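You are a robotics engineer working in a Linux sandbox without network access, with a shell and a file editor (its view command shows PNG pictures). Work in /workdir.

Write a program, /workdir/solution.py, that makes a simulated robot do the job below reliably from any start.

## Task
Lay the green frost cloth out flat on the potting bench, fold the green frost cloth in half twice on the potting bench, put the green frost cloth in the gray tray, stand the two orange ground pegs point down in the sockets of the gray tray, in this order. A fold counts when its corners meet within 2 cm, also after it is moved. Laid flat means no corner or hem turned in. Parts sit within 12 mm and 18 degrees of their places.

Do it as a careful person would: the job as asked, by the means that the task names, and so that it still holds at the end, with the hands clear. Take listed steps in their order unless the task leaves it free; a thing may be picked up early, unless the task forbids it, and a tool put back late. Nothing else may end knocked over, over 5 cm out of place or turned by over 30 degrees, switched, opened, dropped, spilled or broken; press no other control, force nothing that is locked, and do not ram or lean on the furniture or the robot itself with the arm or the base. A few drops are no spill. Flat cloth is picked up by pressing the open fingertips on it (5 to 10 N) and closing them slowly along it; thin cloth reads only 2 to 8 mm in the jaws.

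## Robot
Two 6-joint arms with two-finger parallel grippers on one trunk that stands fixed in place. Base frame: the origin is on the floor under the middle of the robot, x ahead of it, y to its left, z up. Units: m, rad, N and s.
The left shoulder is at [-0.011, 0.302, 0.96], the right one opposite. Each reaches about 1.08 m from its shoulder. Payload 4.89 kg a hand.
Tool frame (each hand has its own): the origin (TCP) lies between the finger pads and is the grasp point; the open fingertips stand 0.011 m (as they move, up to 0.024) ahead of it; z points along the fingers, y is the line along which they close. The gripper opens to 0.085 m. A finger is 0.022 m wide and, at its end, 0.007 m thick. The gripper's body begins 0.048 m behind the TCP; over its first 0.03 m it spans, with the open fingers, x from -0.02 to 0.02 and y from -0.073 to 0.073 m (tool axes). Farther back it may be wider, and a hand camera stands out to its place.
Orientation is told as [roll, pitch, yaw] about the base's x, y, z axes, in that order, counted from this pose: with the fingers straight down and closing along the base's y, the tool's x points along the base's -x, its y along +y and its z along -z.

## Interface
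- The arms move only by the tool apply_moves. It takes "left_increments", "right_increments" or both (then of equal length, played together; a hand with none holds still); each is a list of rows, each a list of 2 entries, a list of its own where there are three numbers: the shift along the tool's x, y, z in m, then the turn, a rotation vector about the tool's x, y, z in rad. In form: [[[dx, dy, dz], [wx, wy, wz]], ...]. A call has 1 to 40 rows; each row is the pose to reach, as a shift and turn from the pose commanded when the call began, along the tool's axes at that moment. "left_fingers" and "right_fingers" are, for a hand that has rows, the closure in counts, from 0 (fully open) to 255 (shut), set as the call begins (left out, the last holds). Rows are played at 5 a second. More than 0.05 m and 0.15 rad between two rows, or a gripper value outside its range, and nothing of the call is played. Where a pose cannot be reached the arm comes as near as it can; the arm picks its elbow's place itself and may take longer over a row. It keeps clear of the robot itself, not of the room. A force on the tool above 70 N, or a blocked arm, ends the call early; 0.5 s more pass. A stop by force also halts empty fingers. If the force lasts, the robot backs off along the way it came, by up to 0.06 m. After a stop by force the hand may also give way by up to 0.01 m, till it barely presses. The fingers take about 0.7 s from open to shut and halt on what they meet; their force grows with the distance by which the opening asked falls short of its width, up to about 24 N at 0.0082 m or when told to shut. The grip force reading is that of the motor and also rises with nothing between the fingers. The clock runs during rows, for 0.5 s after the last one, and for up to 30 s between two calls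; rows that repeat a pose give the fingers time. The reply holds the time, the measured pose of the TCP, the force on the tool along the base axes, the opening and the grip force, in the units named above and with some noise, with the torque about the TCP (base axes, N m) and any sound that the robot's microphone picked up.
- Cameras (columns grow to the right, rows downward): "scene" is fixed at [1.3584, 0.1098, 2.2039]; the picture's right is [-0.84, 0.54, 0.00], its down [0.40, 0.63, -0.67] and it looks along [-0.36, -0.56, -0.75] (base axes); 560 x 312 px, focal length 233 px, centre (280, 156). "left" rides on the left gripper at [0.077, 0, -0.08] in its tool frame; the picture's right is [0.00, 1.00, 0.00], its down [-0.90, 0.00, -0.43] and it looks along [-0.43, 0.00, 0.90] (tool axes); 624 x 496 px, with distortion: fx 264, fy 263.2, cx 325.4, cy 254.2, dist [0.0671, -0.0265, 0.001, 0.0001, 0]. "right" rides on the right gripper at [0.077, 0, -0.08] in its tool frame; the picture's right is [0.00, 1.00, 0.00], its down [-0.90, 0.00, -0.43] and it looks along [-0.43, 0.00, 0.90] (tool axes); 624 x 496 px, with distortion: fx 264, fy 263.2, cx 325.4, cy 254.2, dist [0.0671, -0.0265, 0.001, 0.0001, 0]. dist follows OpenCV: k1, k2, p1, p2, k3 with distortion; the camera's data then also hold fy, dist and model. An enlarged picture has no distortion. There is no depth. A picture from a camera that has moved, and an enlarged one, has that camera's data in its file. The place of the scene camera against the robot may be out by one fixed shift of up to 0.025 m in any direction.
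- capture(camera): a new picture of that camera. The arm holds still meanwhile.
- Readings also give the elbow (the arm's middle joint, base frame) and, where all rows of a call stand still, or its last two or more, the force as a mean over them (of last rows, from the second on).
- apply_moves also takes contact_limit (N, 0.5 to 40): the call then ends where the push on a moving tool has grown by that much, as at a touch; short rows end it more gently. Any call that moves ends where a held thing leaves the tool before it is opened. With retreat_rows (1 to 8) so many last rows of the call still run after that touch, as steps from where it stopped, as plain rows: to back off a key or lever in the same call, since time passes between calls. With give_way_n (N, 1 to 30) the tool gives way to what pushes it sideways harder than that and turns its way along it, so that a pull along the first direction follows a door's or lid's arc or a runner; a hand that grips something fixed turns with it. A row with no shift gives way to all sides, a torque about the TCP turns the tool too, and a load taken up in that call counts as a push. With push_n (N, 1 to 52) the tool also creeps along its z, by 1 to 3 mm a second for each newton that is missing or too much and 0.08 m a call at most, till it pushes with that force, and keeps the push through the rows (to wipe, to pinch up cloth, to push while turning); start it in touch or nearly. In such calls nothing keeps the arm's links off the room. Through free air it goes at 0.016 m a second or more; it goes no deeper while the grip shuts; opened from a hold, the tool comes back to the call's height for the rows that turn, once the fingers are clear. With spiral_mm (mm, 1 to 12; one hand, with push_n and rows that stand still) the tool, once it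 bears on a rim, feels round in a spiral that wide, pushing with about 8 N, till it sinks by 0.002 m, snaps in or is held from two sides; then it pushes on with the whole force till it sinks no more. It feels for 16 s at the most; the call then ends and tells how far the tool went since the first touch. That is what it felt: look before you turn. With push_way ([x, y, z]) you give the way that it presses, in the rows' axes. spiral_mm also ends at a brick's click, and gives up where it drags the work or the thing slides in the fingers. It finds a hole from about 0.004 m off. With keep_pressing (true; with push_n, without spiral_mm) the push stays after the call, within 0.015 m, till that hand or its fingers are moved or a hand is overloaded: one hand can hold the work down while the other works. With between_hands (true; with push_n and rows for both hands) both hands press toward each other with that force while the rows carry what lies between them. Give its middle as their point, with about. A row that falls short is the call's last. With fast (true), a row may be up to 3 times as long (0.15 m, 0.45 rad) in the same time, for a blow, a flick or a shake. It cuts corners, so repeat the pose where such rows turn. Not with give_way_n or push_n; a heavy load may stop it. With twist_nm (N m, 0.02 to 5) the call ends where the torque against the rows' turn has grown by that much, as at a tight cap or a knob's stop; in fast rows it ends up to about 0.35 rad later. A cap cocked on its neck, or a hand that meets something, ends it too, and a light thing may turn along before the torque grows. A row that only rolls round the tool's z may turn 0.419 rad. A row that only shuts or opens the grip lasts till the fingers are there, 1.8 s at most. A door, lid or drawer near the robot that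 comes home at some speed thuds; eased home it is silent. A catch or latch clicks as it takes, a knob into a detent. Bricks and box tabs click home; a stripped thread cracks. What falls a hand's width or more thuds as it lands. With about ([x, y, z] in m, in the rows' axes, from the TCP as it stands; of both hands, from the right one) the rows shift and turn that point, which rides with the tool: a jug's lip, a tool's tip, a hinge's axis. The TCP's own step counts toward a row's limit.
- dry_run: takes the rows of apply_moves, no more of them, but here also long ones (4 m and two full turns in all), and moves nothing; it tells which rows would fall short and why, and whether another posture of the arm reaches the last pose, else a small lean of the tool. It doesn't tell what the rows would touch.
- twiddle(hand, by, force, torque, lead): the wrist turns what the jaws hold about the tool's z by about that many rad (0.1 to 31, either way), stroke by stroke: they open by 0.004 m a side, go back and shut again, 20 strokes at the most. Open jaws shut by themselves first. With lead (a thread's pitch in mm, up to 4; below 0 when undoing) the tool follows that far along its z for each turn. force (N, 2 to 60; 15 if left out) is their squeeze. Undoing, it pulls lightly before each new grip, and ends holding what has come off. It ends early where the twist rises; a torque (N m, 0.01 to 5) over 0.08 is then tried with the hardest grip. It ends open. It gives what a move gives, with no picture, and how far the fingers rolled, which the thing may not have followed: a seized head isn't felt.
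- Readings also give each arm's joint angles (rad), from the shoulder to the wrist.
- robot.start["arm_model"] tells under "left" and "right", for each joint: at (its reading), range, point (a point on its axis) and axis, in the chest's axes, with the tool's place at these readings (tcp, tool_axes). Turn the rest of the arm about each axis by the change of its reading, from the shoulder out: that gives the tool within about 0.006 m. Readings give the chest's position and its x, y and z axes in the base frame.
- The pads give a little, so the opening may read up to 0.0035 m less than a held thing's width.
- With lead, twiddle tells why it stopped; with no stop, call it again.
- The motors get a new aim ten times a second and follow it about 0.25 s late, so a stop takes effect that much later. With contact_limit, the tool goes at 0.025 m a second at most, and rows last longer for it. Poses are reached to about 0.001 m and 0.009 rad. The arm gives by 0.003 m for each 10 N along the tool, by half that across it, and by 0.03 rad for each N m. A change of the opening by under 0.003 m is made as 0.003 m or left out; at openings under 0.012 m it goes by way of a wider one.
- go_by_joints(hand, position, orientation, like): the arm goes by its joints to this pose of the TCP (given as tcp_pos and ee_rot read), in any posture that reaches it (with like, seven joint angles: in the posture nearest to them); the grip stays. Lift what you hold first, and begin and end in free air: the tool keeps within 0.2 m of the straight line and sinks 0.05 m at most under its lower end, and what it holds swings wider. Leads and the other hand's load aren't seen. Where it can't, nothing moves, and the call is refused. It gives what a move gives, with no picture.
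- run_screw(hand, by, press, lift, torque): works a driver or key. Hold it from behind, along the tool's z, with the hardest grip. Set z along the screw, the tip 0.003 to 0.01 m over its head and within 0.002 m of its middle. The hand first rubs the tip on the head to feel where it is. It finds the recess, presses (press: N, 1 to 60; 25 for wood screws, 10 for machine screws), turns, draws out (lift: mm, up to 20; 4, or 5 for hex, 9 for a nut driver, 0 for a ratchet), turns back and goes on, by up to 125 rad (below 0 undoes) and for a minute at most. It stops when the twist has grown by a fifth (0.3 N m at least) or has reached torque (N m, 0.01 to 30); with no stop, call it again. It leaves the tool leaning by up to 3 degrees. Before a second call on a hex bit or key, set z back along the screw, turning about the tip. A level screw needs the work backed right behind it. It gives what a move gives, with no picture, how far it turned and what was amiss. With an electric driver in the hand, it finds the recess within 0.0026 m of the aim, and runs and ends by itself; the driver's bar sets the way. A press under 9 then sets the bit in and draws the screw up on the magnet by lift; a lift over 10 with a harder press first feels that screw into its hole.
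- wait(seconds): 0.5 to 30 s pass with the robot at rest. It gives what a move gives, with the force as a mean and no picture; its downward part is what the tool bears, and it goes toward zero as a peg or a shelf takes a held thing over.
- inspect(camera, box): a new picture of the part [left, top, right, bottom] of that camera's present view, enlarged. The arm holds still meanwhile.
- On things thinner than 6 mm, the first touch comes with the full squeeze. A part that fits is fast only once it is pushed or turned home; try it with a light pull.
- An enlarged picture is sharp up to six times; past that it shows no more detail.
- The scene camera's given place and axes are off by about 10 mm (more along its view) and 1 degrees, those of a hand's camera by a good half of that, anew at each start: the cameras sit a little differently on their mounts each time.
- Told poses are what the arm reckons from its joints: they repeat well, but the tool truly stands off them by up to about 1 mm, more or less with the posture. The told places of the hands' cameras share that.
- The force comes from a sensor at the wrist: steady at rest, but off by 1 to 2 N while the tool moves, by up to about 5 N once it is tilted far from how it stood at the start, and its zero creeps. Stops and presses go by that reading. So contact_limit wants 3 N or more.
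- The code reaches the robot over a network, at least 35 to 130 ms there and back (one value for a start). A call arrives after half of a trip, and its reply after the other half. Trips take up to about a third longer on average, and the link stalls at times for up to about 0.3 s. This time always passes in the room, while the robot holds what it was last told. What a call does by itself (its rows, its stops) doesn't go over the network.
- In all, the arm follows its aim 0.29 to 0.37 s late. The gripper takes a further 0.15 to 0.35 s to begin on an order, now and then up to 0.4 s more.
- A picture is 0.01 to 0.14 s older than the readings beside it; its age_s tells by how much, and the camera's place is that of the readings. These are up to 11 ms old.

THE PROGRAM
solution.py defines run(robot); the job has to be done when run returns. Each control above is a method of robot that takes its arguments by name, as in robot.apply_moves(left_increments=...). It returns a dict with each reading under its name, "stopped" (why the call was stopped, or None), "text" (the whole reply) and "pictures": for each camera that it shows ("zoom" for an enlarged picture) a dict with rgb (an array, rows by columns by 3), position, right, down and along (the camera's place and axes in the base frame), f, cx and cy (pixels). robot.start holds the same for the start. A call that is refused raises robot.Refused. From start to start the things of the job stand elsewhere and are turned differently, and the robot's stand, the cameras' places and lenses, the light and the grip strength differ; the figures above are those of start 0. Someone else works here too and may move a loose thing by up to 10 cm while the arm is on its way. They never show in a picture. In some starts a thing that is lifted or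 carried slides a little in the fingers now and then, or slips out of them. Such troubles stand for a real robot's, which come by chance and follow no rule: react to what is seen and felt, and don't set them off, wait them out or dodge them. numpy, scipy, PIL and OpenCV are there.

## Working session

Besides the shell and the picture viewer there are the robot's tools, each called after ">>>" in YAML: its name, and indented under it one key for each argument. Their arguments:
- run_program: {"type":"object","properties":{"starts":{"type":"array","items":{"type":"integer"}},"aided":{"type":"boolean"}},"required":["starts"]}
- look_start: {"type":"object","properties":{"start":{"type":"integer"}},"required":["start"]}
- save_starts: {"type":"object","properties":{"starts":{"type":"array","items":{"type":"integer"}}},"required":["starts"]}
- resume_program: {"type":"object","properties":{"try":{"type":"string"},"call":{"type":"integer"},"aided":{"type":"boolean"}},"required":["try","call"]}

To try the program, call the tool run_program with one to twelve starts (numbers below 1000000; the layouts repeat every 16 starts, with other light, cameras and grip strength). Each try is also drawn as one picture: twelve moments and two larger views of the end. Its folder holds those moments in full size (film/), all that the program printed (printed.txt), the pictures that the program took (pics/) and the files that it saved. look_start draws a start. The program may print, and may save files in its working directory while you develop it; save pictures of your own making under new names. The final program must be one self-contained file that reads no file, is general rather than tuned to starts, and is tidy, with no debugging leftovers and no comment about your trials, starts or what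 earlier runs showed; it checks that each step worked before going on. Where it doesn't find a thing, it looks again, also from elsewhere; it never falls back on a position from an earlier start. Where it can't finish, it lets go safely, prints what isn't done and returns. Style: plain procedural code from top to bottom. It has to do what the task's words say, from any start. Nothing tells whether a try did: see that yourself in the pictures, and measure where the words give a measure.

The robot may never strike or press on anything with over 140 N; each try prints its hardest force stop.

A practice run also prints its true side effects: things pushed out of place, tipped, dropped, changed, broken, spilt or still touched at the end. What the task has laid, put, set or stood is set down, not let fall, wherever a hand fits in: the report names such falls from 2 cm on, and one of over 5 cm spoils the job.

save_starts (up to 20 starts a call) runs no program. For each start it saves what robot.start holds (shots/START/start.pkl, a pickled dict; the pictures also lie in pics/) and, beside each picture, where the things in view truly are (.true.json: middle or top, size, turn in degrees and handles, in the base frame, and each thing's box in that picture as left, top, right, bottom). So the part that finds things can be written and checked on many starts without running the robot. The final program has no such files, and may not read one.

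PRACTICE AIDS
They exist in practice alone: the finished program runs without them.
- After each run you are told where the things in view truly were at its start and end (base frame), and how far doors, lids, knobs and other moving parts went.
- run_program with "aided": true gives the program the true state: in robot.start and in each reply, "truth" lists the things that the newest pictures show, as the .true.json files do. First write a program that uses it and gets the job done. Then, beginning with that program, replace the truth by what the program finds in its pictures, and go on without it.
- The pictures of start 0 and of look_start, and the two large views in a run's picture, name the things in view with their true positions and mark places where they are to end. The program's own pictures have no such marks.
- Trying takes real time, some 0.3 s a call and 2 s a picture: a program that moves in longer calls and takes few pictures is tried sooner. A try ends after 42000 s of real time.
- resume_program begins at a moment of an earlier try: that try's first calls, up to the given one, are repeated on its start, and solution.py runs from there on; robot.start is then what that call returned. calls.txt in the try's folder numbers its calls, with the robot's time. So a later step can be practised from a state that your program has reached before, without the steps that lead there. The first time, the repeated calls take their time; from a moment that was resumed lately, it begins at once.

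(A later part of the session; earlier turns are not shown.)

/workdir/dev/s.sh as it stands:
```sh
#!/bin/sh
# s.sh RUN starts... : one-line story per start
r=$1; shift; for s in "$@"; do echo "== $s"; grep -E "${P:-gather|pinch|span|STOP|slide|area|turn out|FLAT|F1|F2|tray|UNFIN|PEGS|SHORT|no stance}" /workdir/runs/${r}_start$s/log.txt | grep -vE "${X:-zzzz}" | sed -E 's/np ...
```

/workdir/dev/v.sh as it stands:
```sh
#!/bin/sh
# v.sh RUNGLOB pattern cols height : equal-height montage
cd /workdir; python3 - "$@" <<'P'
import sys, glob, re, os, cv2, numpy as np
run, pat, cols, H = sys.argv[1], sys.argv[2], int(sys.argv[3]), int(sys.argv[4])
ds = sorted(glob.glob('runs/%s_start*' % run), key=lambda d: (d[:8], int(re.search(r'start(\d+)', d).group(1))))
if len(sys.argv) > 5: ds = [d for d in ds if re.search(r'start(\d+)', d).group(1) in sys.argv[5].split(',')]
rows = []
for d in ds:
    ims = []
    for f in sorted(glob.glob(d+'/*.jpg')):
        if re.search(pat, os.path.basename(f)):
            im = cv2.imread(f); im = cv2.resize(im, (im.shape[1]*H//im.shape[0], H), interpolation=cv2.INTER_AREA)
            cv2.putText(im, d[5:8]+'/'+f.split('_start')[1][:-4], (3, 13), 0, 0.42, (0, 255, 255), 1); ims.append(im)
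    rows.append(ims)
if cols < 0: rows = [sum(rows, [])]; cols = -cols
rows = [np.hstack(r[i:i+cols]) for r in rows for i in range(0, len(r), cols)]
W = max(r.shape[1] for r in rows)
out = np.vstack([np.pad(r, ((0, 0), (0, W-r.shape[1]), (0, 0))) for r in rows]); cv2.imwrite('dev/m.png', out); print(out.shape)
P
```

```bash
cd /workdir; sed -n '/^ *634 /,/^ *672 RESULT/p;/^ *1316 /,/^ *1352 RESULT/p' runs/105_start58/log.txt | cut -c1-220; echo;  sed -n '/^ *1275 RESULT/,$p' runs/105_start61/log.txt | cut -c1-200; cat dev/pegs.py
```

```text
  634    scooped 0.0024 k2(1,0,-19) k3(6,-1,-20)
  646   STOP stopped in row 3 (right hand): the held thing left the tool; the commanded pose is now the measured one
  646    pinch right 0.012 0.0 k2 168 p4 p8
  658   STOP stopped in row 3 (right hand): the held thing left the tool; the commanded pose is now the measured one
  658    pinch right 0.012 0.0 k2 167 p4 p8
  670   STOP stopped in row 3 (right hand): the held thing left the tool; the commanded pose is now the measured one
  670    pinch right 0.016 0.0 k2 162 p4 p7
  672 RESULT False
 1316    scooped 0.0024 k2(-0,1,-18) k3(1,-0,-23)
 1327    pinch right 0.012 0.0 k2 171 p5 p8
 1339   STOP stopped in row 3 (right hand): the held thing left the tool; the commanded pose is now the measured one
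 1339    pinch right 0.012 0.0 k2 170 p4 p8
 1351   STOP stopped in row 3 (right hand): the held thing left the tool; the commanded pose is now the measured one
 1351    pinch right 0.016 0.0 k2 164 p4 p8
 1352 RESULT False

 1275 RESULT True
 1277 tray K [[-113,89,20],[-115,92,18],[-116,88,22],[-118,87,20]] max3 6 max2 6
 1277 TRAY box [[-120,92],[109,126],[137,-65],[-86,-92]] sides [232. 193. 225. 187.] gaps [5, 3, 4, 0] dent 3 area 0.254
 1277 VERDICT False
 1280 heads [np.float64(0.0), np.float64(0.0)]
 1289 heads [np.float64(0.0), np.float64(0.0)]
 1297 heads [np.float64(0.0), np.float64(0.0)]
 1306 heads [np.float64(0.0), np.float64(0.0)]
 1314 heads [np.float64(0.0), np.float64(0.0)]
 1319 peg left [-0.226 -0.07 ] [0. 1.] (0.6, 0.0)
 1328 peg grip left [-0.226 -0.099  0.026 -1.571 -0.6    0.   ] level 0.0127 0.0255
 1335 heads [np.float64(0.0), np.float64(0.0)]
 1339 peg left [-0.226 -0.068] [0. 1.] (0.6, 0.0)
 1349 peg grip left [-0.226 -0.097  0.026 -1.571 -0.6    0.   ] level 0.0122 0.0107
 1356 slant 0.6 0.5500000000000003
 1356 ring 0.0 [-0.0012  0.0024]
 1361 seated [-0.1572  0.063   0.0162] 0.0107
 1367 heads [np.float64(0.66), np.float64(0.0)]
 1375 heads [np.float64(0.66), np.float64(0.0)]
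 1384 heads [np.float64(0.66), np.float64(0.0)]
 1392 heads [np.float64(0.64), np.float64(0.0)]
 1401 heads [np.float64(0.66), np.float64(0.0)]
 1409 heads [np.float64(0.66), np.float64(0.0)]
 1418 heads [np.float64(0.66), np.float64(0.0)]
 1426 heads [np.float64(0.66), np.float64(0.0)]
 1435 heads [np.float64(0.66), np.float64(0.0)]
 1443 heads [np.float64(0.65), np.float64(0.0)]
 1448 UNFINISHED the pegs do not both stand in the sockets


# -------------------------------------------------------------------- pegs

PEG = 0.096


def neck_of(peg):
    return peg.place - (PEG / 2 - 0.033) * peg.way


def peg_grip(hand, peg, height, slant=0.6, skew=0.0):
    """The pose that takes a lying peg just under its head, the fingers slanting toward its point."""
    bearing = bearing_to(hand, peg.place)
    yaw = bearing + np.clip(wrap(heading(-peg.way) + skew - bearing), -2.7, 2.7)
    return standing(neck_of(peg), height, 0.014, yaw, -slant, 0.0)


def draw_clear(hand, peg, tray):
    """If a peg lies too near the tray for the fingers, draw it away; True if so."""
    turn = np.array([along(tray.yaw), along(tray.yaw + np.pi / 2)])
    neck = turn @ (neck_of(peg) - tray.middle)
    away = neck - np.clip(neck, (-0.143, -0.122), (0.143, 0.122))
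    lack = (0.07 if away[0] < 0 else 0.045) - np.linalg.norm(away)
    if lack < 0 or not away.any():
        return False
    way = unit(away) @ turn
    slide(hand, neck_of(peg), (lack + 0.014) * way, along(heading(way) + np.pi / 2), 0.035)
    return True


def misses_pegs(pose, filled):
    """Whether a hand and its camera can come down to a pose without meeting the pegs that stand in these sockets."""
    body = [(x, y, z) for x in (-0.025, 0.025) for y in np.linspace(-0.055, 0.055, 5) for z in (-0.048, -0.08, -0.11)]
    points = pose[:3] + np.array(body + [(x, y, -0.08) for x in (0.06, 0.1) for y in (-0.025, 0.025)]) @ attitude(*pose[3:]).T
    return all(np.linalg.norm(points[points[:, 2] < 0.125, :2] - socket, axis=1).min(initial=1) > 0.028 for socket in filled)


def peg_stance(hand, peg, filled):
    """The slant and skew at which a hand can take a peg to stand it; None if there are none."""
    for skew in (0.0, 0.2, -0.2):
        for slant in (0.6, 0.5, 0.75):
            low = peg_grip(hand, peg, 0.01, slant, skew)
            if within_reach(hand, low) and misses_pegs(low, filled) and abs(wrap(low[3] - heading(-peg.way))) < 0.25:
                return slant, skew
    return None


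def clasp(hand, pose_at):
    """Come down astride a lying peg, grip it and lift it; True if it is held."""
    move(**{hand: [lift(hand, 0.15), pose_at(0.11)]}, fingers=counts(0.036))
    touch(hand, pose_at(-0.01))
    level = tool(hand)[0][2] - pose_at(0.0)[2]
    rise(hand, [0.0025, 0.0025])
    if level < 0.021:
        grip([hand], 255)
    note('peg grip', hand, np.round(pose_at(0.0), 3), 'level %.4f' % level, S.now[hand + "_opening"])
    held = 0.008 < S.now[hand + "_opening"] < 0.018
    rise(hand, [0.0] * 3 * (not held) + [0.01, 0.04, 0.08], **{hand + "_fingers": 255 if held else counts(0.036)})
    return holds(hand)


def lay_peg(hand, pose_at):
    """Set the held peg down on its side."""
    move(**{hand: [lift(hand, 0.18), pose_at(0.15), pose_at(0.08)]})
    touch(hand, pose_at(-0.005))
    let_go(hand, opening=0.04)


def shift_peg(hand, peg):
    """Lay a peg that cannot be taken at a slant on the free part of the bench, turned so that it can."""
    stance = pinch_attitude(hand, [peg.place], along(heading(peg.way) + np.pi / 2), level=0.01)
    if not stance:
        return
    yaw, tilt = stance
    point = np.pi * (along(yaw) @ peg.way < 0)
    for place in np.array([(-0.19, -0.23), (-0.12, -0.3)]):
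        for turned in sorted(bearing_to(hand, place) + np.arange(-6, 7) * 0.4, key=lambda angle: abs(angle - yaw)):
            moved = SimpleNamespace(place=place, way=along(turned + point))
            if within_reach(hand, standing(place, 0.0, 0.014, turned, tilt, 0.0)) and peg_stance(hand, moved, []) == (0.6, 0.0):
                if clasp(hand, lambda height: standing(peg.place - 0.005 * peg.way, height, 0.014, yaw, tilt, 0.0)):
                    lay_peg(hand, lambda height: standing(place, height, 0.014, turned, tilt, 0.0))
                return


def stand_peg(hand, peg, tray, empty):
    """Look at a peg from close by and stand it in the first empty socket, or else bring it within better reach."""
    poses = [eye_pose(hand, (*peg.place, 0.24), yaw, -0.25) for yaw in (peg_grip(hand, peg, 0.0)[3], bearing_to(hand, peg.place))]
    move(**{hand: [lift(hand, 0.15), max(poses, key=lambda pose: within_reach(hand, pose))]}, fingers=counts(0.036), settle=1)
    view = zoom(hand, peg.place, 0.08, 0.025, 0.0006)
    shown('peg', view)
    peg = min(pegs_in(view), key=lambda p: np.linalg.norm(p.place - peg.place), default=None)
    if peg is None or draw_clear(hand, peg, tray):
        return
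    stance = peg_stance(hand, peg, [socket for socket in tray.sockets if cdist([socket], empty).min() > 0.01])
    note('peg', hand, peg.place.round(3), peg.way.round(2), stance)

    def pose_at(height):
        return peg_grip(hand, peg, height, *stance)

    if not stance or not can_go(hand, pose_at(0.09), pose_at(0.01)):
        shift_peg(hand, peg)
    elif clasp(hand, pose_at) and not seat_peg(hand, stance[0], empty[0]) and holds(hand):
        lay_peg(hand, pose_at)


def peg_point(slant):
    """Where the point of a peg that is held at a slant is, in the tool's axes."""
    return np.array([-0.007, 0, 0.021]) + 0.071 * np.array([np.cos(slant), 0, np.sin(slant)])


def peg_upright(socket, height, yaw, slant):
    """The pose that has the held peg upright, its point at a height over a socket."""
    return (*(np.array([*socket, height]) - attitude(yaw, np.pi / 2 - slant) @ peg_point(slant)), yaw, np.pi / 2 - slant, 0.0)


def slant_seen(hand, slant):
    """The held peg's slant as the hand's camera shows it, which differs if it has slid round in the fingers."""
    place, axes = tool(hand)
    slants = np.arange(slant - 0.4, 1.7, 0.01)
    points = place + np.array([[peg_point(s) + [0, y, 0] for y in np.linspace(-0.003, 0.003, 7)] for s in slants]) @ axes.T
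    picture = snap(hand); keep('hand', picture['rgb'])
    rgb = cv2.remap(np.ascontiguousarray(picture["rgb"]), project(picture, S.fix[hand], points).astype(np.float32), None, cv2.INTER_LINEAR)
    orange = orange_of(SimpleNamespace(rgb=rgb, shown=1)).max(1)
    seen = slants[np.argmax(orange > max(0.45, (orange[:5].mean() + orange.max()) / 2))]
    note('slant', slant, seen)
    return seen - np.clip(seen - slant, -0.06, 0.06)


def seat_peg(hand, slant, socket):
    """Bring the held peg upright over a socket, lower it till it rests there and let it go; True if it went in."""
    yaws = np.arange(-3, 17) / 10
    spans = np.array([arm_span(hand, np.array(p[:3]), attitude(*p[3:]))[0] for p in (peg_upright(socket, 0.0, y, slant) for y in yaws)])
    yaw = yaws[np.argmin(np.abs(yaws) + 100 * np.maximum(0, np.abs(spans - 0.53) - 0.24))]
    move(**{hand: [lift(hand, 0.2), peg_upright(socket, RIM + 0.08, yaw, slant)]})
    for _ in range(3):
        move(**{hand: [peg_upright(socket, RIM + 0.03, yaw, slant)]}, settle=1)
        if not holds(hand):
            break
        slant = slant_seen(hand, slant)
        rings = [(merit - 3 * np.linalg.norm(place - socket), *place)
                 for place, merit in rings_in(zoom(hand, socket, 0.06, RIM, 0.0006)) if merit > 0.75]
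        note('ring', yaw, rings and (np.array(max(rings)[1:]) - socket).round(4))
        socket = np.array(max(rings)[1:]) if rings else socket
        move(**{hand: [peg_upright(socket, RIM + 0.02, yaw, slant)]})
        touch(hand, peg_upright(socket, 0.0, yaw, slant))
        place, axes = tool(hand)
        note('seated', (place + axes @ peg_point(slant)).round(4), S.now[hand + "_opening"])
        if (place + axes @ peg_point(slant))[2] < RIM - 0.025:
            grip([hand], counts(0.045))
            move(**{hand: [(*(place - 0.05 * axes[:, 2]),), (None, None, 0.22, None, 0.3)]})
            return True
    return False


def look_at_kit(sockets, wide):
    """The sockets that are still empty, and the pegs that lie about."""
    park("right")
    middle = np.mean(sockets, axis=0)
    eye, half = ((middle[0] - 0.07, middle[1] - 0.1, 0.55), 0.45) if wide else ((middle[0] - 0.1, middle[1], 0.36), 0.24)
    move(left=[lift("left", 0.2), eye_pose("left", eye, 0.0, -0.1)], fingers=0, settle=1)
    picture = enlarged("left", middle, half, 0.025)
    heads = [orange_of(top_view(picture, S.fix["left"], socket, 0.016, 0.1, 0.001)) for socket in sockets]
    view = top_view(picture, S.fix["left"], middle, half, 0.025, 0.001); shown('kit', view)
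    note('heads', [(head > 0.5).mean().round(2) for head in heads])
    return [socket for socket, head in zip(sockets, heads) if (head > 0.5).mean() < 0.12], pegs_in(view)


def hands_for(peg):
    """The hands that may take a peg, the one that does so with more ease first."""
    def hardship(hand):
        poses = [peg_grip(hand, peg, height) for height in (0.0, 0.15)]
        return (max(arm_span(hand, np.array(pose[:3]), attitude(*pose[3:]))[0] for pose in poses) - 0.77
                + any(clearance({hand: pose, other(hand): parked(other(hand))}) < 0.2 for pose in poses))

    hands = sorted(HANDS, key=lambda hand: max(hardship(hand), 0))
    return hands[:1 + (hardship(hands[1]) < 0.06)]


def stand_pegs():
    """Stand the pegs, the left one first; after tries that fail, change the hand and then the peg."""
    park("right")
    tray, pegs, tries = find_tray(), True, defaultdict(int)
    for _ in range(16):
        empty, pegs = look_at_kit(tray.sockets, wide=not pegs)
        if not empty:
            return
        if pegs:
            count = tries[len(empty)]
            tries[len(empty)] += 1
            peg = sorted(pegs, key=lambda p: -p.place[1])[count // 4 % len(pegs)]
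            hand = (hands_for(peg) * 2)[count // 2 % 2]
            park(other(hand))
            stand_peg(hand, peg, tray, empty)
    raise Unfinished("the pegs do not both stand in the sockets")
```

```bash
cd /workdir; ls runs/105_start61 | grep -E 'kit|peg' | tr '\n' ' '; dev/v.sh 105 '_(kit|peg)' 6 300 61
```

```text
101_kit.jpg 102_peg.jpg 103_kit.jpg 104_peg.jpg 105_kit.jpg 106_peg.jpg 107_kit.jpg 108_peg.jpg 109_kit.jpg 110_peg.jpg 111_kit.jpg 112_peg.jpg 114_kit.jpg 115_peg.jpg 116_kit.jpg 117_peg.jpg 118_kit.jpg 119_peg.jpg 120_kit.jpg 121_peg.jpg 122_kit.jpg 123_peg.jpg 124_kit.jpg 125_peg.jpg 126_kit.jpg 127_peg.jpg 128_kit.jpg 129_peg.jpg 130_kit.jpg 131_peg.jpg 132_kit.jpg 133_peg.jpg (1800, 1800, 3)
```

View /workdir/dev/m.png

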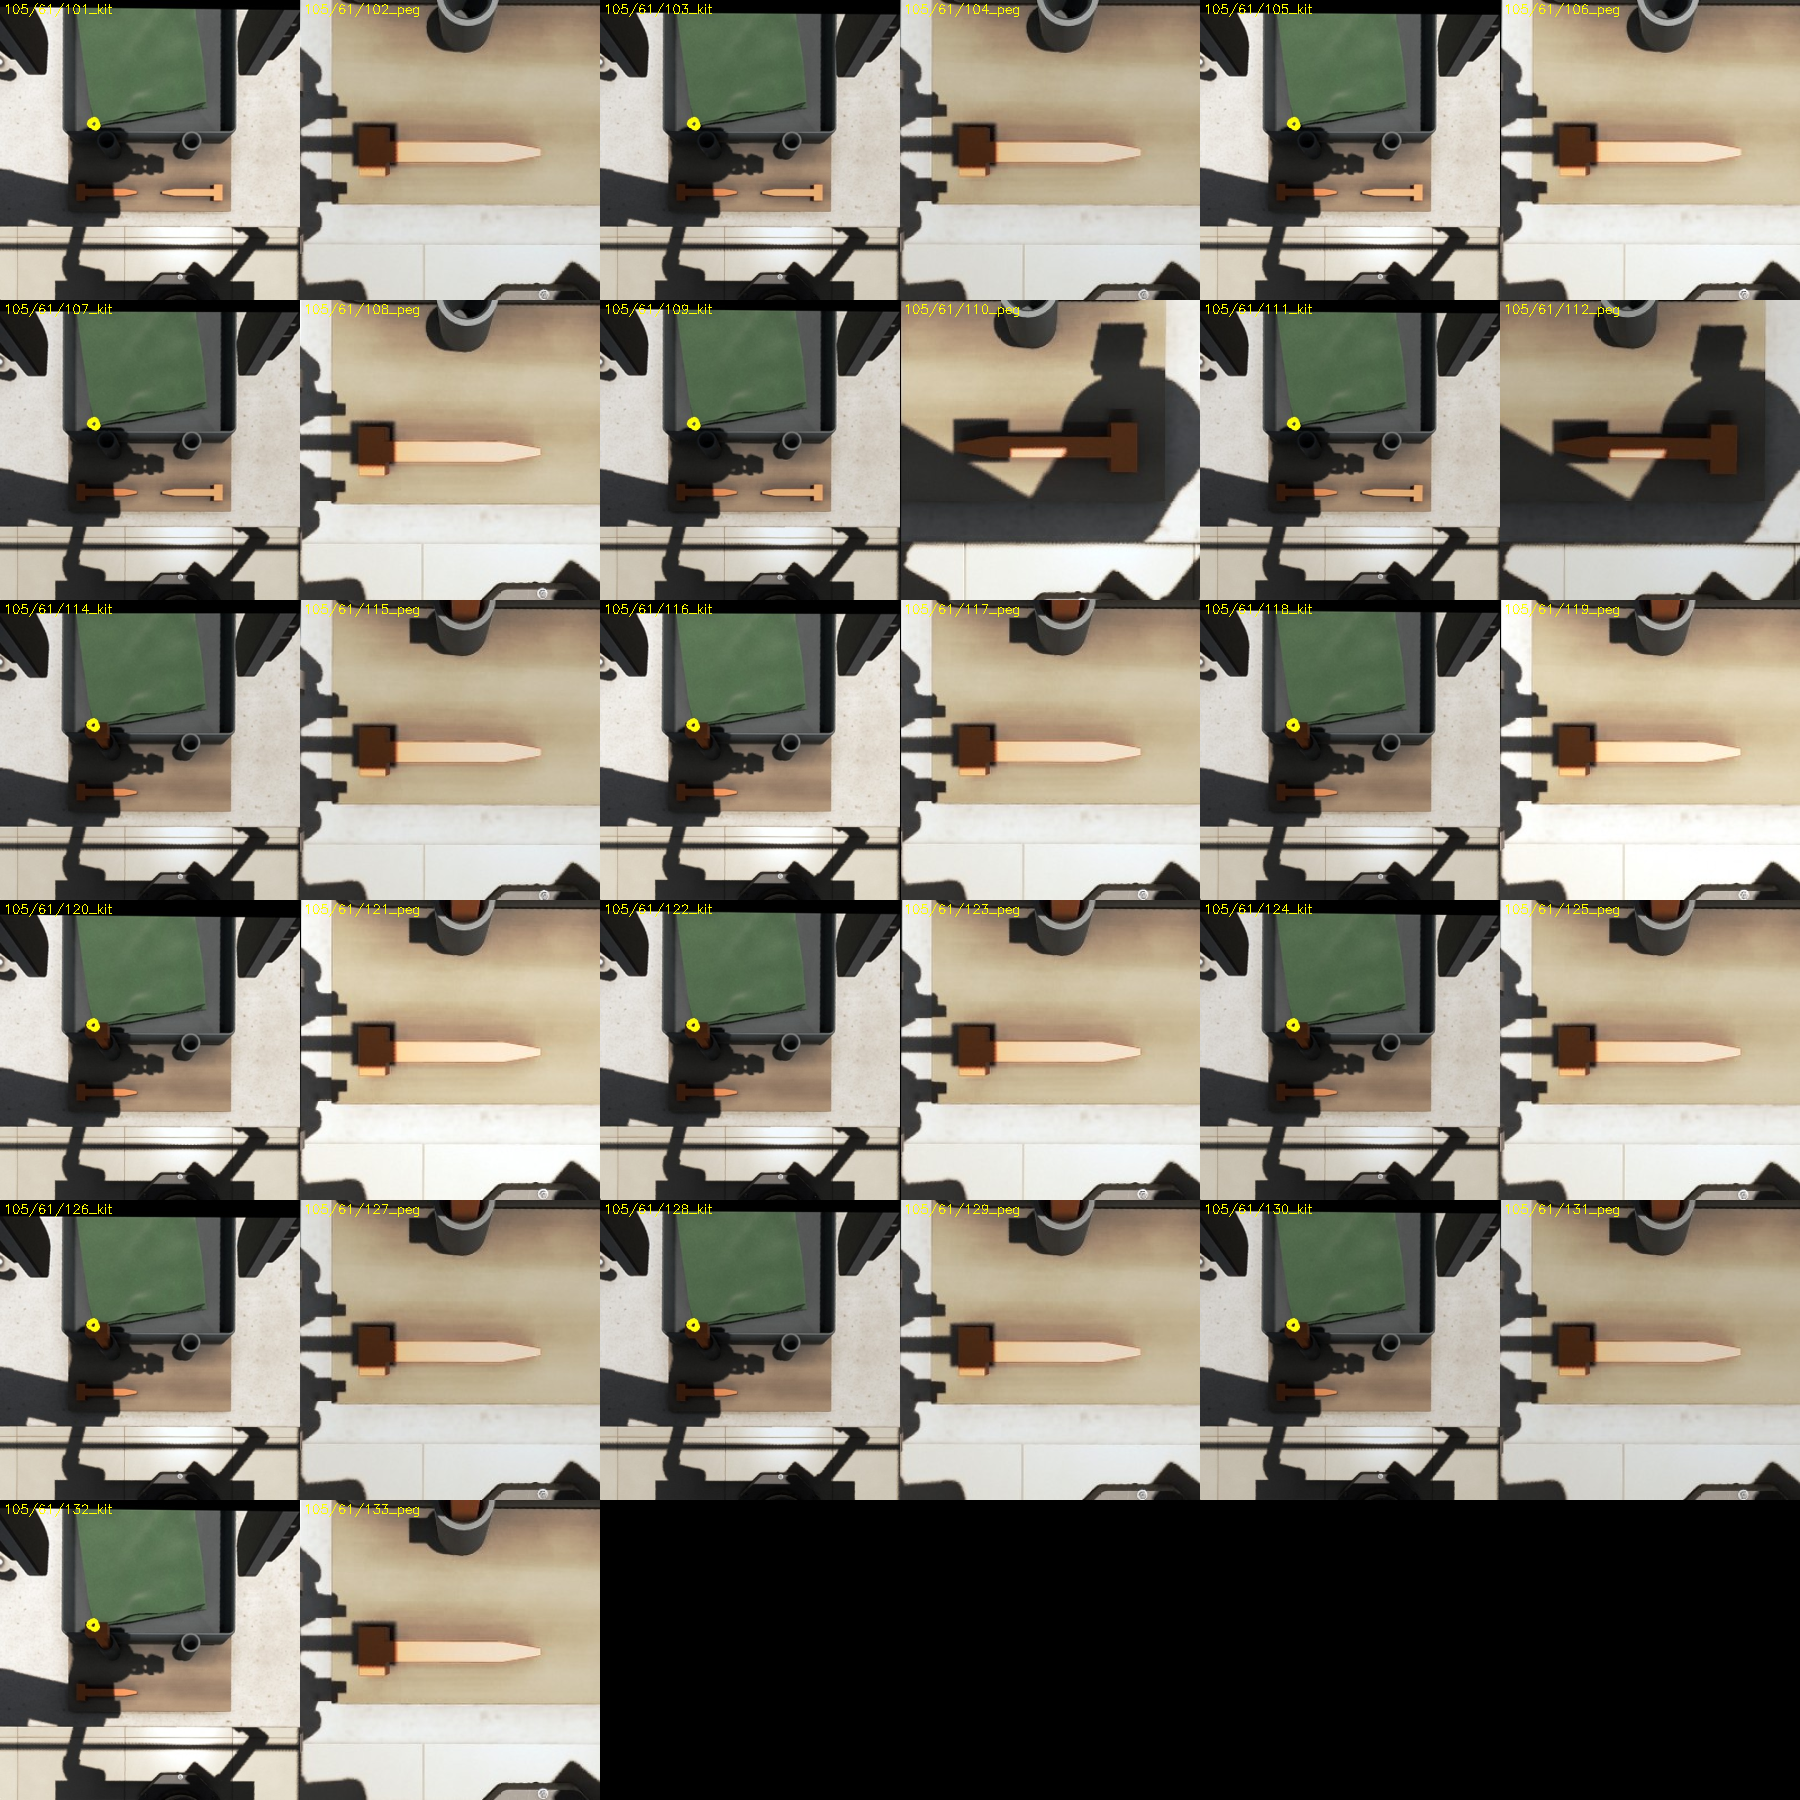

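```bash
cd /workdir; P='heads|peg |slant 0|seated|ring|PEGS|UNFINISHED the pegs' W=62 dev/s.sh 105 48 49 51 53 55 56 57 58 59 62 63 | sed -E 's/heads \[[^]]*\]/H/g; s/peg grip ([LR]) \[[^]]*\] level/G\1/g; s/ring [-0-9.]* //g; s/slant 0.[0-9]* (0.[0-9]{1,2})[0-9]*/s\1/g; s/seated \[[^]]* ([-0-9.]*) *\]/seat \1/g' | cut -c1-1100; grep -n "def shown" -A14 dev/dbg.py; ls dev/*peg* dev/t*.py | tr '\n' ' '
```

```text
== 48
;1413 H;1418 peg L [-0.226 0.071] [-0. -1.] (0.6,0.0);1427 GL 0.0119 0.02;1434 H;1442 H;1451 peg R [-0.226 0.071] [-0. -1.] (0.6,0.0);1461 GR 0.0120 0.02;1472 H;1481 peg R [-0.226 0.071] [-0. -1.] (0.6,0.0);1490 GR 0.0118 0.02;1501 H;1510 H;1517 peg R [-0.226 -0.069] [0. 1.] (0.6,0.0);1527 GR 0.0115 ;1542 H;1551 peg R [-0.226 0.071] [-0. -1.] (0.6,0.0);1560 GR 0.0118 0.02;1571 H;1580 peg R [-0.226 0.071] [-0. -1.] (0.6,0.0);1590 GR 0.0115 0.02;1600 H;1605 peg L [-0.226 0.069] [-0. -1.] (0.6,0.0);1614 GL 0.0118 0.;1622 s0.49;1622 [.12 .12];1627 seat 0.0194 0.0108;1633 H;1640 peg R [-0.23 -0.069] [0.31 0.95] (0.6,0.0);1650 GR 0.0118 ;1658 s0.53;1658 [.18 .18];1663 seat 0.0162 0.0108;1675 H;1675 PEGS
== 49
;1366 H;1375 peg R [-0.226 0.071] [-0. -1.] (0.6,0.0);1384 GR 0.0121 0.02;1394 H;1403 peg R [-0.226 0.069] [-0. -1.] (0.6,0.0);1412 GR 0.0126 0.;1422 H;1426 peg L [-0.226 0.069] [-0. -1.] (0.6,0.0);1436 GL 0.0125 0.;1444 s0.48;1444 [.06 .12];1448 seat 0.0184 0.0108;1455 H;1462 peg R [-0.228 -0.069] [0. 1.] (0.6,0.0);1472 GR 0.0122 ;1480 s0.48;1480 [-.06 .36];1484 seat 0.0173 0.0108;1495 H;1495 PEGS
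== 51
;1380 H;1385 peg L [-0.226 0.069] [-0. -1.] (0.6,0.0);1394 GL 0.0124 0.;1402 s0.41;1402 [.18 .12];1405 seat 0.0657 0.0108;1406 s0.41;1406 [ 0. -.18];1408 seat 0.0659 0.0108;1410 s0.40;1410 [.06 .18];1412 seat 0.0657 0.0108;1428 H;1432 peg L [-0.226 0.067] [-0. -1.] (0.6,0.0);1442 GL 0.0122 0.;1449 s0.54;1449 [.24 .06];1454 seat 0.0172 0.0108;1460 H;1465 peg L [-0.226 -0.069] [0. 1.] (0.6,0.0);1475 GL 0.0121 ;1482 s0.50;1482 [.18 .12];1487 seat 0.0179 0.0108;1493 H;1493 PEGS
== 53
;1223 H;1227 peg L [-0.226 0.069] [-0. -1.] (0.6,0.0);1237 GL 0.0122 0.;1244 s0.52;1244 [.06 .12];1249 seat 0.0173 0.0107;1255 H;1258 H;1264 peg L [-0.226 -0.071] [0. 1.] (0.6,0.0);1273 GL 0.0123 ;1280 H;1297 H;1305 peg R [-0.228 -0.023] [0. 1.] (0.6,0.0);1314 GR 0.0129 ;1325 H;1333 peg R [-0.228 -0.023] [0. 1.] (0.6,0.0);1342 GR 0.0130 ;1349 s0.59;1349 [-.06 .42];1354 seat 0.0183 0.0107;1365 H;1365 PEGS
== 55
;1054 H;1059 peg L [-0.226 0.071] [-0. -1.] (0.6,0.0);1069 GL 0.0124 0.02;1076 H;1080 peg L [-0.226 0.071] [-0. -1.] (0.6,0.0);1090 GL 0.0124 0.02;1097 H;1101 peg L [-0.226 0.069] [-0.05 -1. ] (0.6,0.0);1112 GL 0.0122 0.;1119 s0.55;1119 [.12 .06];1124 seat 0.0175 0.0107;1130 H;1146 H;1150 peg L [-0.232 -0.069] [-0.31 0.95] (0.6,0.0);1159 GL 0.0123 ;1167 s0.58;1167 [.36 .18];1172 seat 0.0165 0.0107;1178 H;1178 PEGS
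== 56
;1404 H;1408 peg L [-0.225 0.071] [-0. -1.] (0.6,0.0);1418 GL 0.0122 0.02;1425 H;1429 peg L [-0.225 0.071] [-0. -1.] (0.6,0.0);1440 GL 0.0121 0.02;1446 H;1450 peg L [-0.225 0.069] [-0.05 -1. ] (0.6,0.0);1461 GL 0.0120 0.;1467 s0.54;1467 [];1472 seat 0.0178 0.0108;1479 H;1484 peg L [-0.225 -0.071] [0. 1.] (0.6,0.0);1493 GL 0.0122 ;1500 H;1504 peg L [-0.225 -0.069] [0. 1.] (0.6,0.0);1514 GL 0.0121 ;1522 s0.54;1522 [.06 .3 ];1526 seat 0.0187 0.0108;1533 H;1533 PEGS
== 57
;1468 H;1472 peg L [-0.226 0.071] [-0. -1.] (0.6,0.0);1481 GL 0.0122 0.02;1488 H;1492 peg L [-0.226 0.071] [-0.05 -1. ] (0.6,0.0);1502 GL 0.0121 0.02;1508 H;1517 peg R [-0.226 0.071] [-0.05 -1. ] (0.6,0.0);1526 GR 0.0119 0.02;1535 H;1545 peg R [-0.226 0.069] [-0.05 -1. ] (0.6,0.0);1555 GR 0.0120 0.;1565 H;1573 peg R [-0.226 -0.069] [0. 1.] (0.6,0.0);1583 GR 0.0120 ;1592 s0.51;1592 [-.12 .18];1596 seat 0.0168 0.0107;1606 H;1615 peg R [-0.224 0.041] [ -1. ] (0.75,0.0);1625 GR 0.0123 0;1634 H;1642 peg R [-0.224 0.039] [ -1. ] (0.75,0.0);1652 GR 0.0122 0;1661 H;1666 peg L [-0.222 0.039] [ -1. ] (0.75,0.0);1675 GL 0.0123 0;1683 H;1687 peg L [-0.222 0.039] [ -1. ] (0.75,0.0);1697 GL 0.0124 0;1704 H;1713 peg R [-0.222 0.039] [ -1. ] (0.75,0.0);1722 GR 0.0122 0;1731 H;1740 peg R [-0.222 0.039] [ -1. ] (0.75,0.0);1750 GR 0.0120 0;1759 H;1763 peg L [-0.222 0.039] [ -1. ] (0.75,0.0);1773 GL 0.0122 0;1780 H;1785 peg L [-0.222 0.039] [ -1. ] (0.75,0.0);1795 GL 0.0123 0;1802 H;1811 peg R [-0.222 0.039] [-0. -1.] (0.6,0.2);1820 GR 0.0120 0.;1828 s0.49;1828 [-.12 .42];1833 seat 0.0178 0.0107;1843 H;
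== 58
;1375 H;1380 peg L [-0.226 0.071] [-0. -1.] (0.6,0.0);1390 GL 0.0124 0.02;1396 H;1401 peg L [-0.226 0.071] [-0. -1.] (0.6,0.0);1411 GL 0.0125 0.02;1417 H;1422 peg L [-0.226 0.071] [-0. -1.] (0.6,0.0);1432 GL 0.0124 0.02;1438 H;1443 peg L [-0.226 0.071] [-0. -1.] (0.6,0.0);1453 GL 0.0135 0.0;1459 H;1464 peg L [-0.222 -0.071] [-0.1 0.99] (0.6,0.0);1474 GL 0.0123 ;1480 H;1484 peg L [-0.222 -0.071] [-0.1 0.99] (0.6,0.0);1493 GL 0.0122 ;1500 H;1507 peg R [-0.222 -0.069] [-0.1 0.99] (0.6,0.0);1517 GR 0.0124 ;1524 s0.59;1524 [.24 .24];1529 seat 0.0833 0.0109;1530 s0.58;1530 [.48 .24];1536 seat 0.0823 0.0109;1538 s0.59;1538 [.42 .24];1542 seat  0.0109;1553 H;1571 H;1575 peg L [-0.226 0.031] [ -1. ] (0.6,0.2);1586 GL 0.0125 0.0;1593 s0.54;1593 [.96 .96];1598 seat  0.0109;1604 H;1604 PEGS
== 59
;1048 H;1050 peg L [-0.226 ] [-0. -1.] None;1070 GL 0.0120 0;1086 H;1091 peg L [-0.226 -0.07 ] [0. 1.] (0.6,0.0);1106 GL 0.0119 ;1116 s0.55;1116 [0. .06];1124 seat 0.0182 0.0109;1132 H;1135 H;1141 peg L [-0.19 -0.238] [ 0.16 -0.99] (0.6,0.0);1153 GL -.08 0.0;1160 s0.63;1160 [-.18 .36];1164 seat 0.0648 0.0109;1165 s0.62;1165 [-.06 0. ];1168 seat 0.0648 0.0109;1170 s0.63;1170 [0. 0.];1174 seat 0.0645 0.0109;1190 H;1193 H;1199 peg L [-0.19 -0.24] [ 0.16 -0.99] (0.6,0.0);1210 GL -.11 0.0;1217 s0.56;1217 [-.24 .36];1225 seat 0.0161 0.0109;1232 H;1232 PEGS
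== 62
;1028 H;1032 peg L [-0.228 ] [-0. -1.] (0.6,0.0);1042 GL 0.0124 0.;1050 s0.49;1050 [0. .24];1055 seat 0.0176 0.0107;1061 H;1066 peg L [-0.226 -0.07 ] [0. 1.] (0.6,0.0);1075 GL 0.0124 ;1082 H;1100 H;1108 peg R [-0.226 -.2] [0. 1.] (0.6,0.0);1118 GR 0.0112 ;1128 H;1136 peg R [-0.226 -0. ] [0. 1.] (0.6,0.0);1146 GR 0.0113 ;1154 s0.54;1154 [-.3 .42];1159 seat 0.0158 0.0107;1170 H;1170 PEGS
== 63
;1458 H;1463 peg L [-0.226 0.071] [-0. -1.] (0.6,0.0);1475 GL 0.0123 0.01;1481 s0.53;1481 [.06 .12];1486 seat  0.0108;1493 H;1498 peg L [-0.226 -0.069] [0. 1.] (0.6,0.0);1508 GL 0.0122 ;1514 H;1518 peg L [-0.226 -0.069] [0. 1.] (0.6,0.0);1528 GL 0.0124 ;1536 s0.49;1536 [0. .3];1541 seat 0.0181 0.0108;1547 H;1547 PEGS
29:def shown(tag, view, line=None, marks=()):
30-    im = view.rgb.copy(); c = lambda p: tuple(((np.array(p[:2])-view.corner)/view.cell).round().astype(int))
31-    if D.truth:
32-        for i, q in enumerate(ks()): cv2.circle(im, c(q), 7, (255, 255, 0), 2)
33-    for q in marks: cv2.drawMarker(im, c(q), (255, 0, 0), cv2.MARKER_CROSS, 16, 2)
34-    if tag.startswith('over'): im = im[40:-40, 20:-110]; truth(tag)
35-    keep(tag, im.transpose(1, 0, 2)[::-1, ::-1].copy())
36-def scene(tag, z=0.15, half=0.42):
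37-    c = S.robot.start['pictures'].get('scene') or S.robot.capture(camera='scene')['pictures']['scene']
38-    d = S.origin + S.axes @ [-0.08, -0.42, z] - c['position']; Dz = d @ c['along']
39-    u = c['cx'] + c['f']*(d @ c['right'])/Dz; v = c['cy'] + c['f']*(d @ c['down'])/Dz; s = c['f']*half/Dz
40-    keep(tag, act('inspect', camera='scene', box=[int(max(0, u-1.1*s)), int(max(0, v-s)), int(min(560, u+1.1*s)), int(min(312, v+s))])['pictures']['zoom']['rgb']); truth(tag)
41-def boot(robot, fresh=False):
42-    """survey once per start number, cached for resumed runs"""
43-    f = '/workdir/dev/cal/%d.pkl' % N
dev/pegs.py dev/pegs_089.py dev/t1.py dev/t10.py dev/t11.py dev/t12.py dev/t13.py dev/t14.py dev/t15.py dev/t16.py dev/t17.py dev/t18.py dev/t19.py dev/t2.py dev/t20.py dev/t21.py dev/t22.py dev/t23.py dev/t24.py dev/t25.py dev/t26.py dev/t3.py dev/t4.py dev/t5.py dev/t6.py dev/t7.py dev/t8.py dev/t9.py dev/tips.py 
```

```bash
cd /workdir; sed -n '/^ *1255 /,/^ *1314 /p' runs/105_start53/log.txt | cut -c1-200; sed -n '/^ *1075 /,/^ *1118 /p' runs/105_start62/log.txt | cut -c1-200;  sed -n '/^ *1124 /,/^ *1150 /p' runs/105_start55/log.txt | cut -c1-200; sed -n '/^ *1453 /,$p' runs/105_start58/log.txt | cut -c1-160 | grep -v heads; python3 - <<'E'
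import glob, cv2, numpy as np
ims=[]
for s,a,b in ((53,3,9),(62,2,8),(58,14,20)):
    fs=sorted(f for f in glob.glob('/workdir/runs/105_start%d/*.jpg'%s) if f.endswith(('kit.jpg','peg.jpg')))
    ims.append(np.hstack([cv2.resize(cv2.imread(f),(250,250)) for f in fs[a:b]]))
cv2.imwrite('/workdir/dev/m.png',np.vstack(ims))
E
```

```text
 1255 heads [np.float64(0.73), np.float64(0.0)]
 1258 heads [np.float64(0.72), np.float64(0.0)]
 1264 peg left [-0.226 -0.071] [0. 1.] (0.6, 0.0)
 1273 peg grip left [-0.226 -0.099  0.026 -1.571 -0.6    0.   ] level 0.0123 0.0
 1280 heads [np.float64(0.74), np.float64(0.0)]
 1294    slide [-0.202 -0.04 ] [-0.025 -0.   ] [ 0. -0.  0.] [2.1, -0.7, 8.0] p4 p8
 1297 heads [np.float64(0.74), np.float64(0.0)]
 1305 peg right [-0.228 -0.023] [0. 1.] (0.6, 0.0)
 1314 peg grip right [-0.228 -0.051  0.026 -1.571 -0.6    0.   ] level 0.0129 0.0255
 1075 peg grip left [-0.226 -0.099  0.026 -1.571 -0.6    0.   ] level 0.0124 0.0
 1082 heads [np.float64(0.59), np.float64(0.0)]
 1097    slide [-0.196 -0.017] [-0.031  0.   ] [-0. -0.  0.] [3.5, -0.4, 8.5] p4 p8
 1100 heads [np.float64(0.59), np.float64(0.0)]
 1108 peg right [-0.226 -0.002] [0. 1.] (0.6, 0.0)
 1118 peg grip right [-0.226 -0.031  0.026 -1.571 -0.6    0.   ] level 0.0112 0.0255
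 1124 seated [-0.1546  0.0607  0.0175] 0.0107
 1130 heads [np.float64(0.74), np.float64(0.0)]
 1142    slide [-0.211 -0.083] [-0.016  0.   ] [-0. -0.  0.] [0.6, 0.7, 4.5] p6
 1146 heads [np.float64(0.74), np.float64(0.0)]
 1150 peg left [-0.232 -0.069] [-0.31  0.95] (0.6, 0.0)
 1453 peg grip left [-0.226  0.1    0.026  1.571 -0.6    0.   ] level 0.0135 0.0
 1464 peg left [-0.222 -0.071] [-0.1   0.99] (0.6, 0.0)
 1474 peg grip left [-0.219 -0.099  0.026 -1.466 -0.6    0.   ] level 0.0123 0.0257
 1484 peg left [-0.222 -0.071] [-0.1   0.99] (0.6, 0.0)
 1493 peg grip left [-0.219 -0.099  0.026 -1.466 -0.6    0.   ] level 0.0122 0.0257
 1507 peg right [-0.222 -0.069] [-0.1   0.99] (0.6, 0.0)
 1517 peg grip right [-0.219 -0.097  0.026 -1.466 -0.6    0.   ] level 0.0124 0.0112
 1524 slant 0.6 0.5900000000000003
 1524 ring 0.1 [0.0024 0.0024]
 1529   SHORT {'right': (array([-0.18,  0.06,  0.16]), array([-0.17597821,  0.06067509,  0.07708014,  0.1       ,  0.97079633,  0.        ]))} []
 1529 seated [-0.1552  0.0629  0.0833] 0.0109
 1530 slant 0.6 0.5800000000000003
 1530 ring 0.1 [0.0048 0.0024]
 1536   SHORT {'right': (array([-0.17,  0.06,  0.16]), array([-0.17117821,  0.06307509,  0.07708014,  0.1       ,  0.97079633,  0.        ]))} []
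 1536 seated [-0.1499  0.0648  0.0823] 0.0109
 1538 slant 0.6 0.5900000000000003
 1538 ring 0.1 [0.0042 0.0024]
 1542 seated [-0.1461  0.0676  0.018 ] 0.0109
 1546   SHORT {'right': (array([-0.17,  0.07,  0.1 ]), array([None, None, 0.22, None, 0.3], dtype=object))} []
 1568    slide [-0.192  0.046] [-0.035 -0.   ] [ 0. -0.  0.] [4.2, -0.3, 7.5] p2 p7
 1575 peg left [-0.226  0.031] [ 0.05 -1.  ] (0.6, 0.2)
 1586 peg grip left [-0.23   0.059  0.026  1.823 -0.6    0.   ] level 0.0125 0.0112
 1593 slant 0.6 0.5400000000000003
 1593 ring 0.5 [0.0096 0.0096]
 1598 seated [-0.1473 -0.0519  0.019 ] 0.0109
 1604 PEGSTraceback (most recent call last):
  File "<stdin>", line 6, in <module>
    return _nx.concatenate(arrs, 0, dtype=dtype, casting=casting)
           ~~~~~~~~~~~~~~~^^^^^^^^^^^^^^^^^^^^^^^^^^^^^^^^^^^^^^^
ValueError: all the input array dimensions except for the concatenation axis must match exactly, but along dimension 1, the array at index 0 has size 1500 and the array at index 2 has size 1250
```

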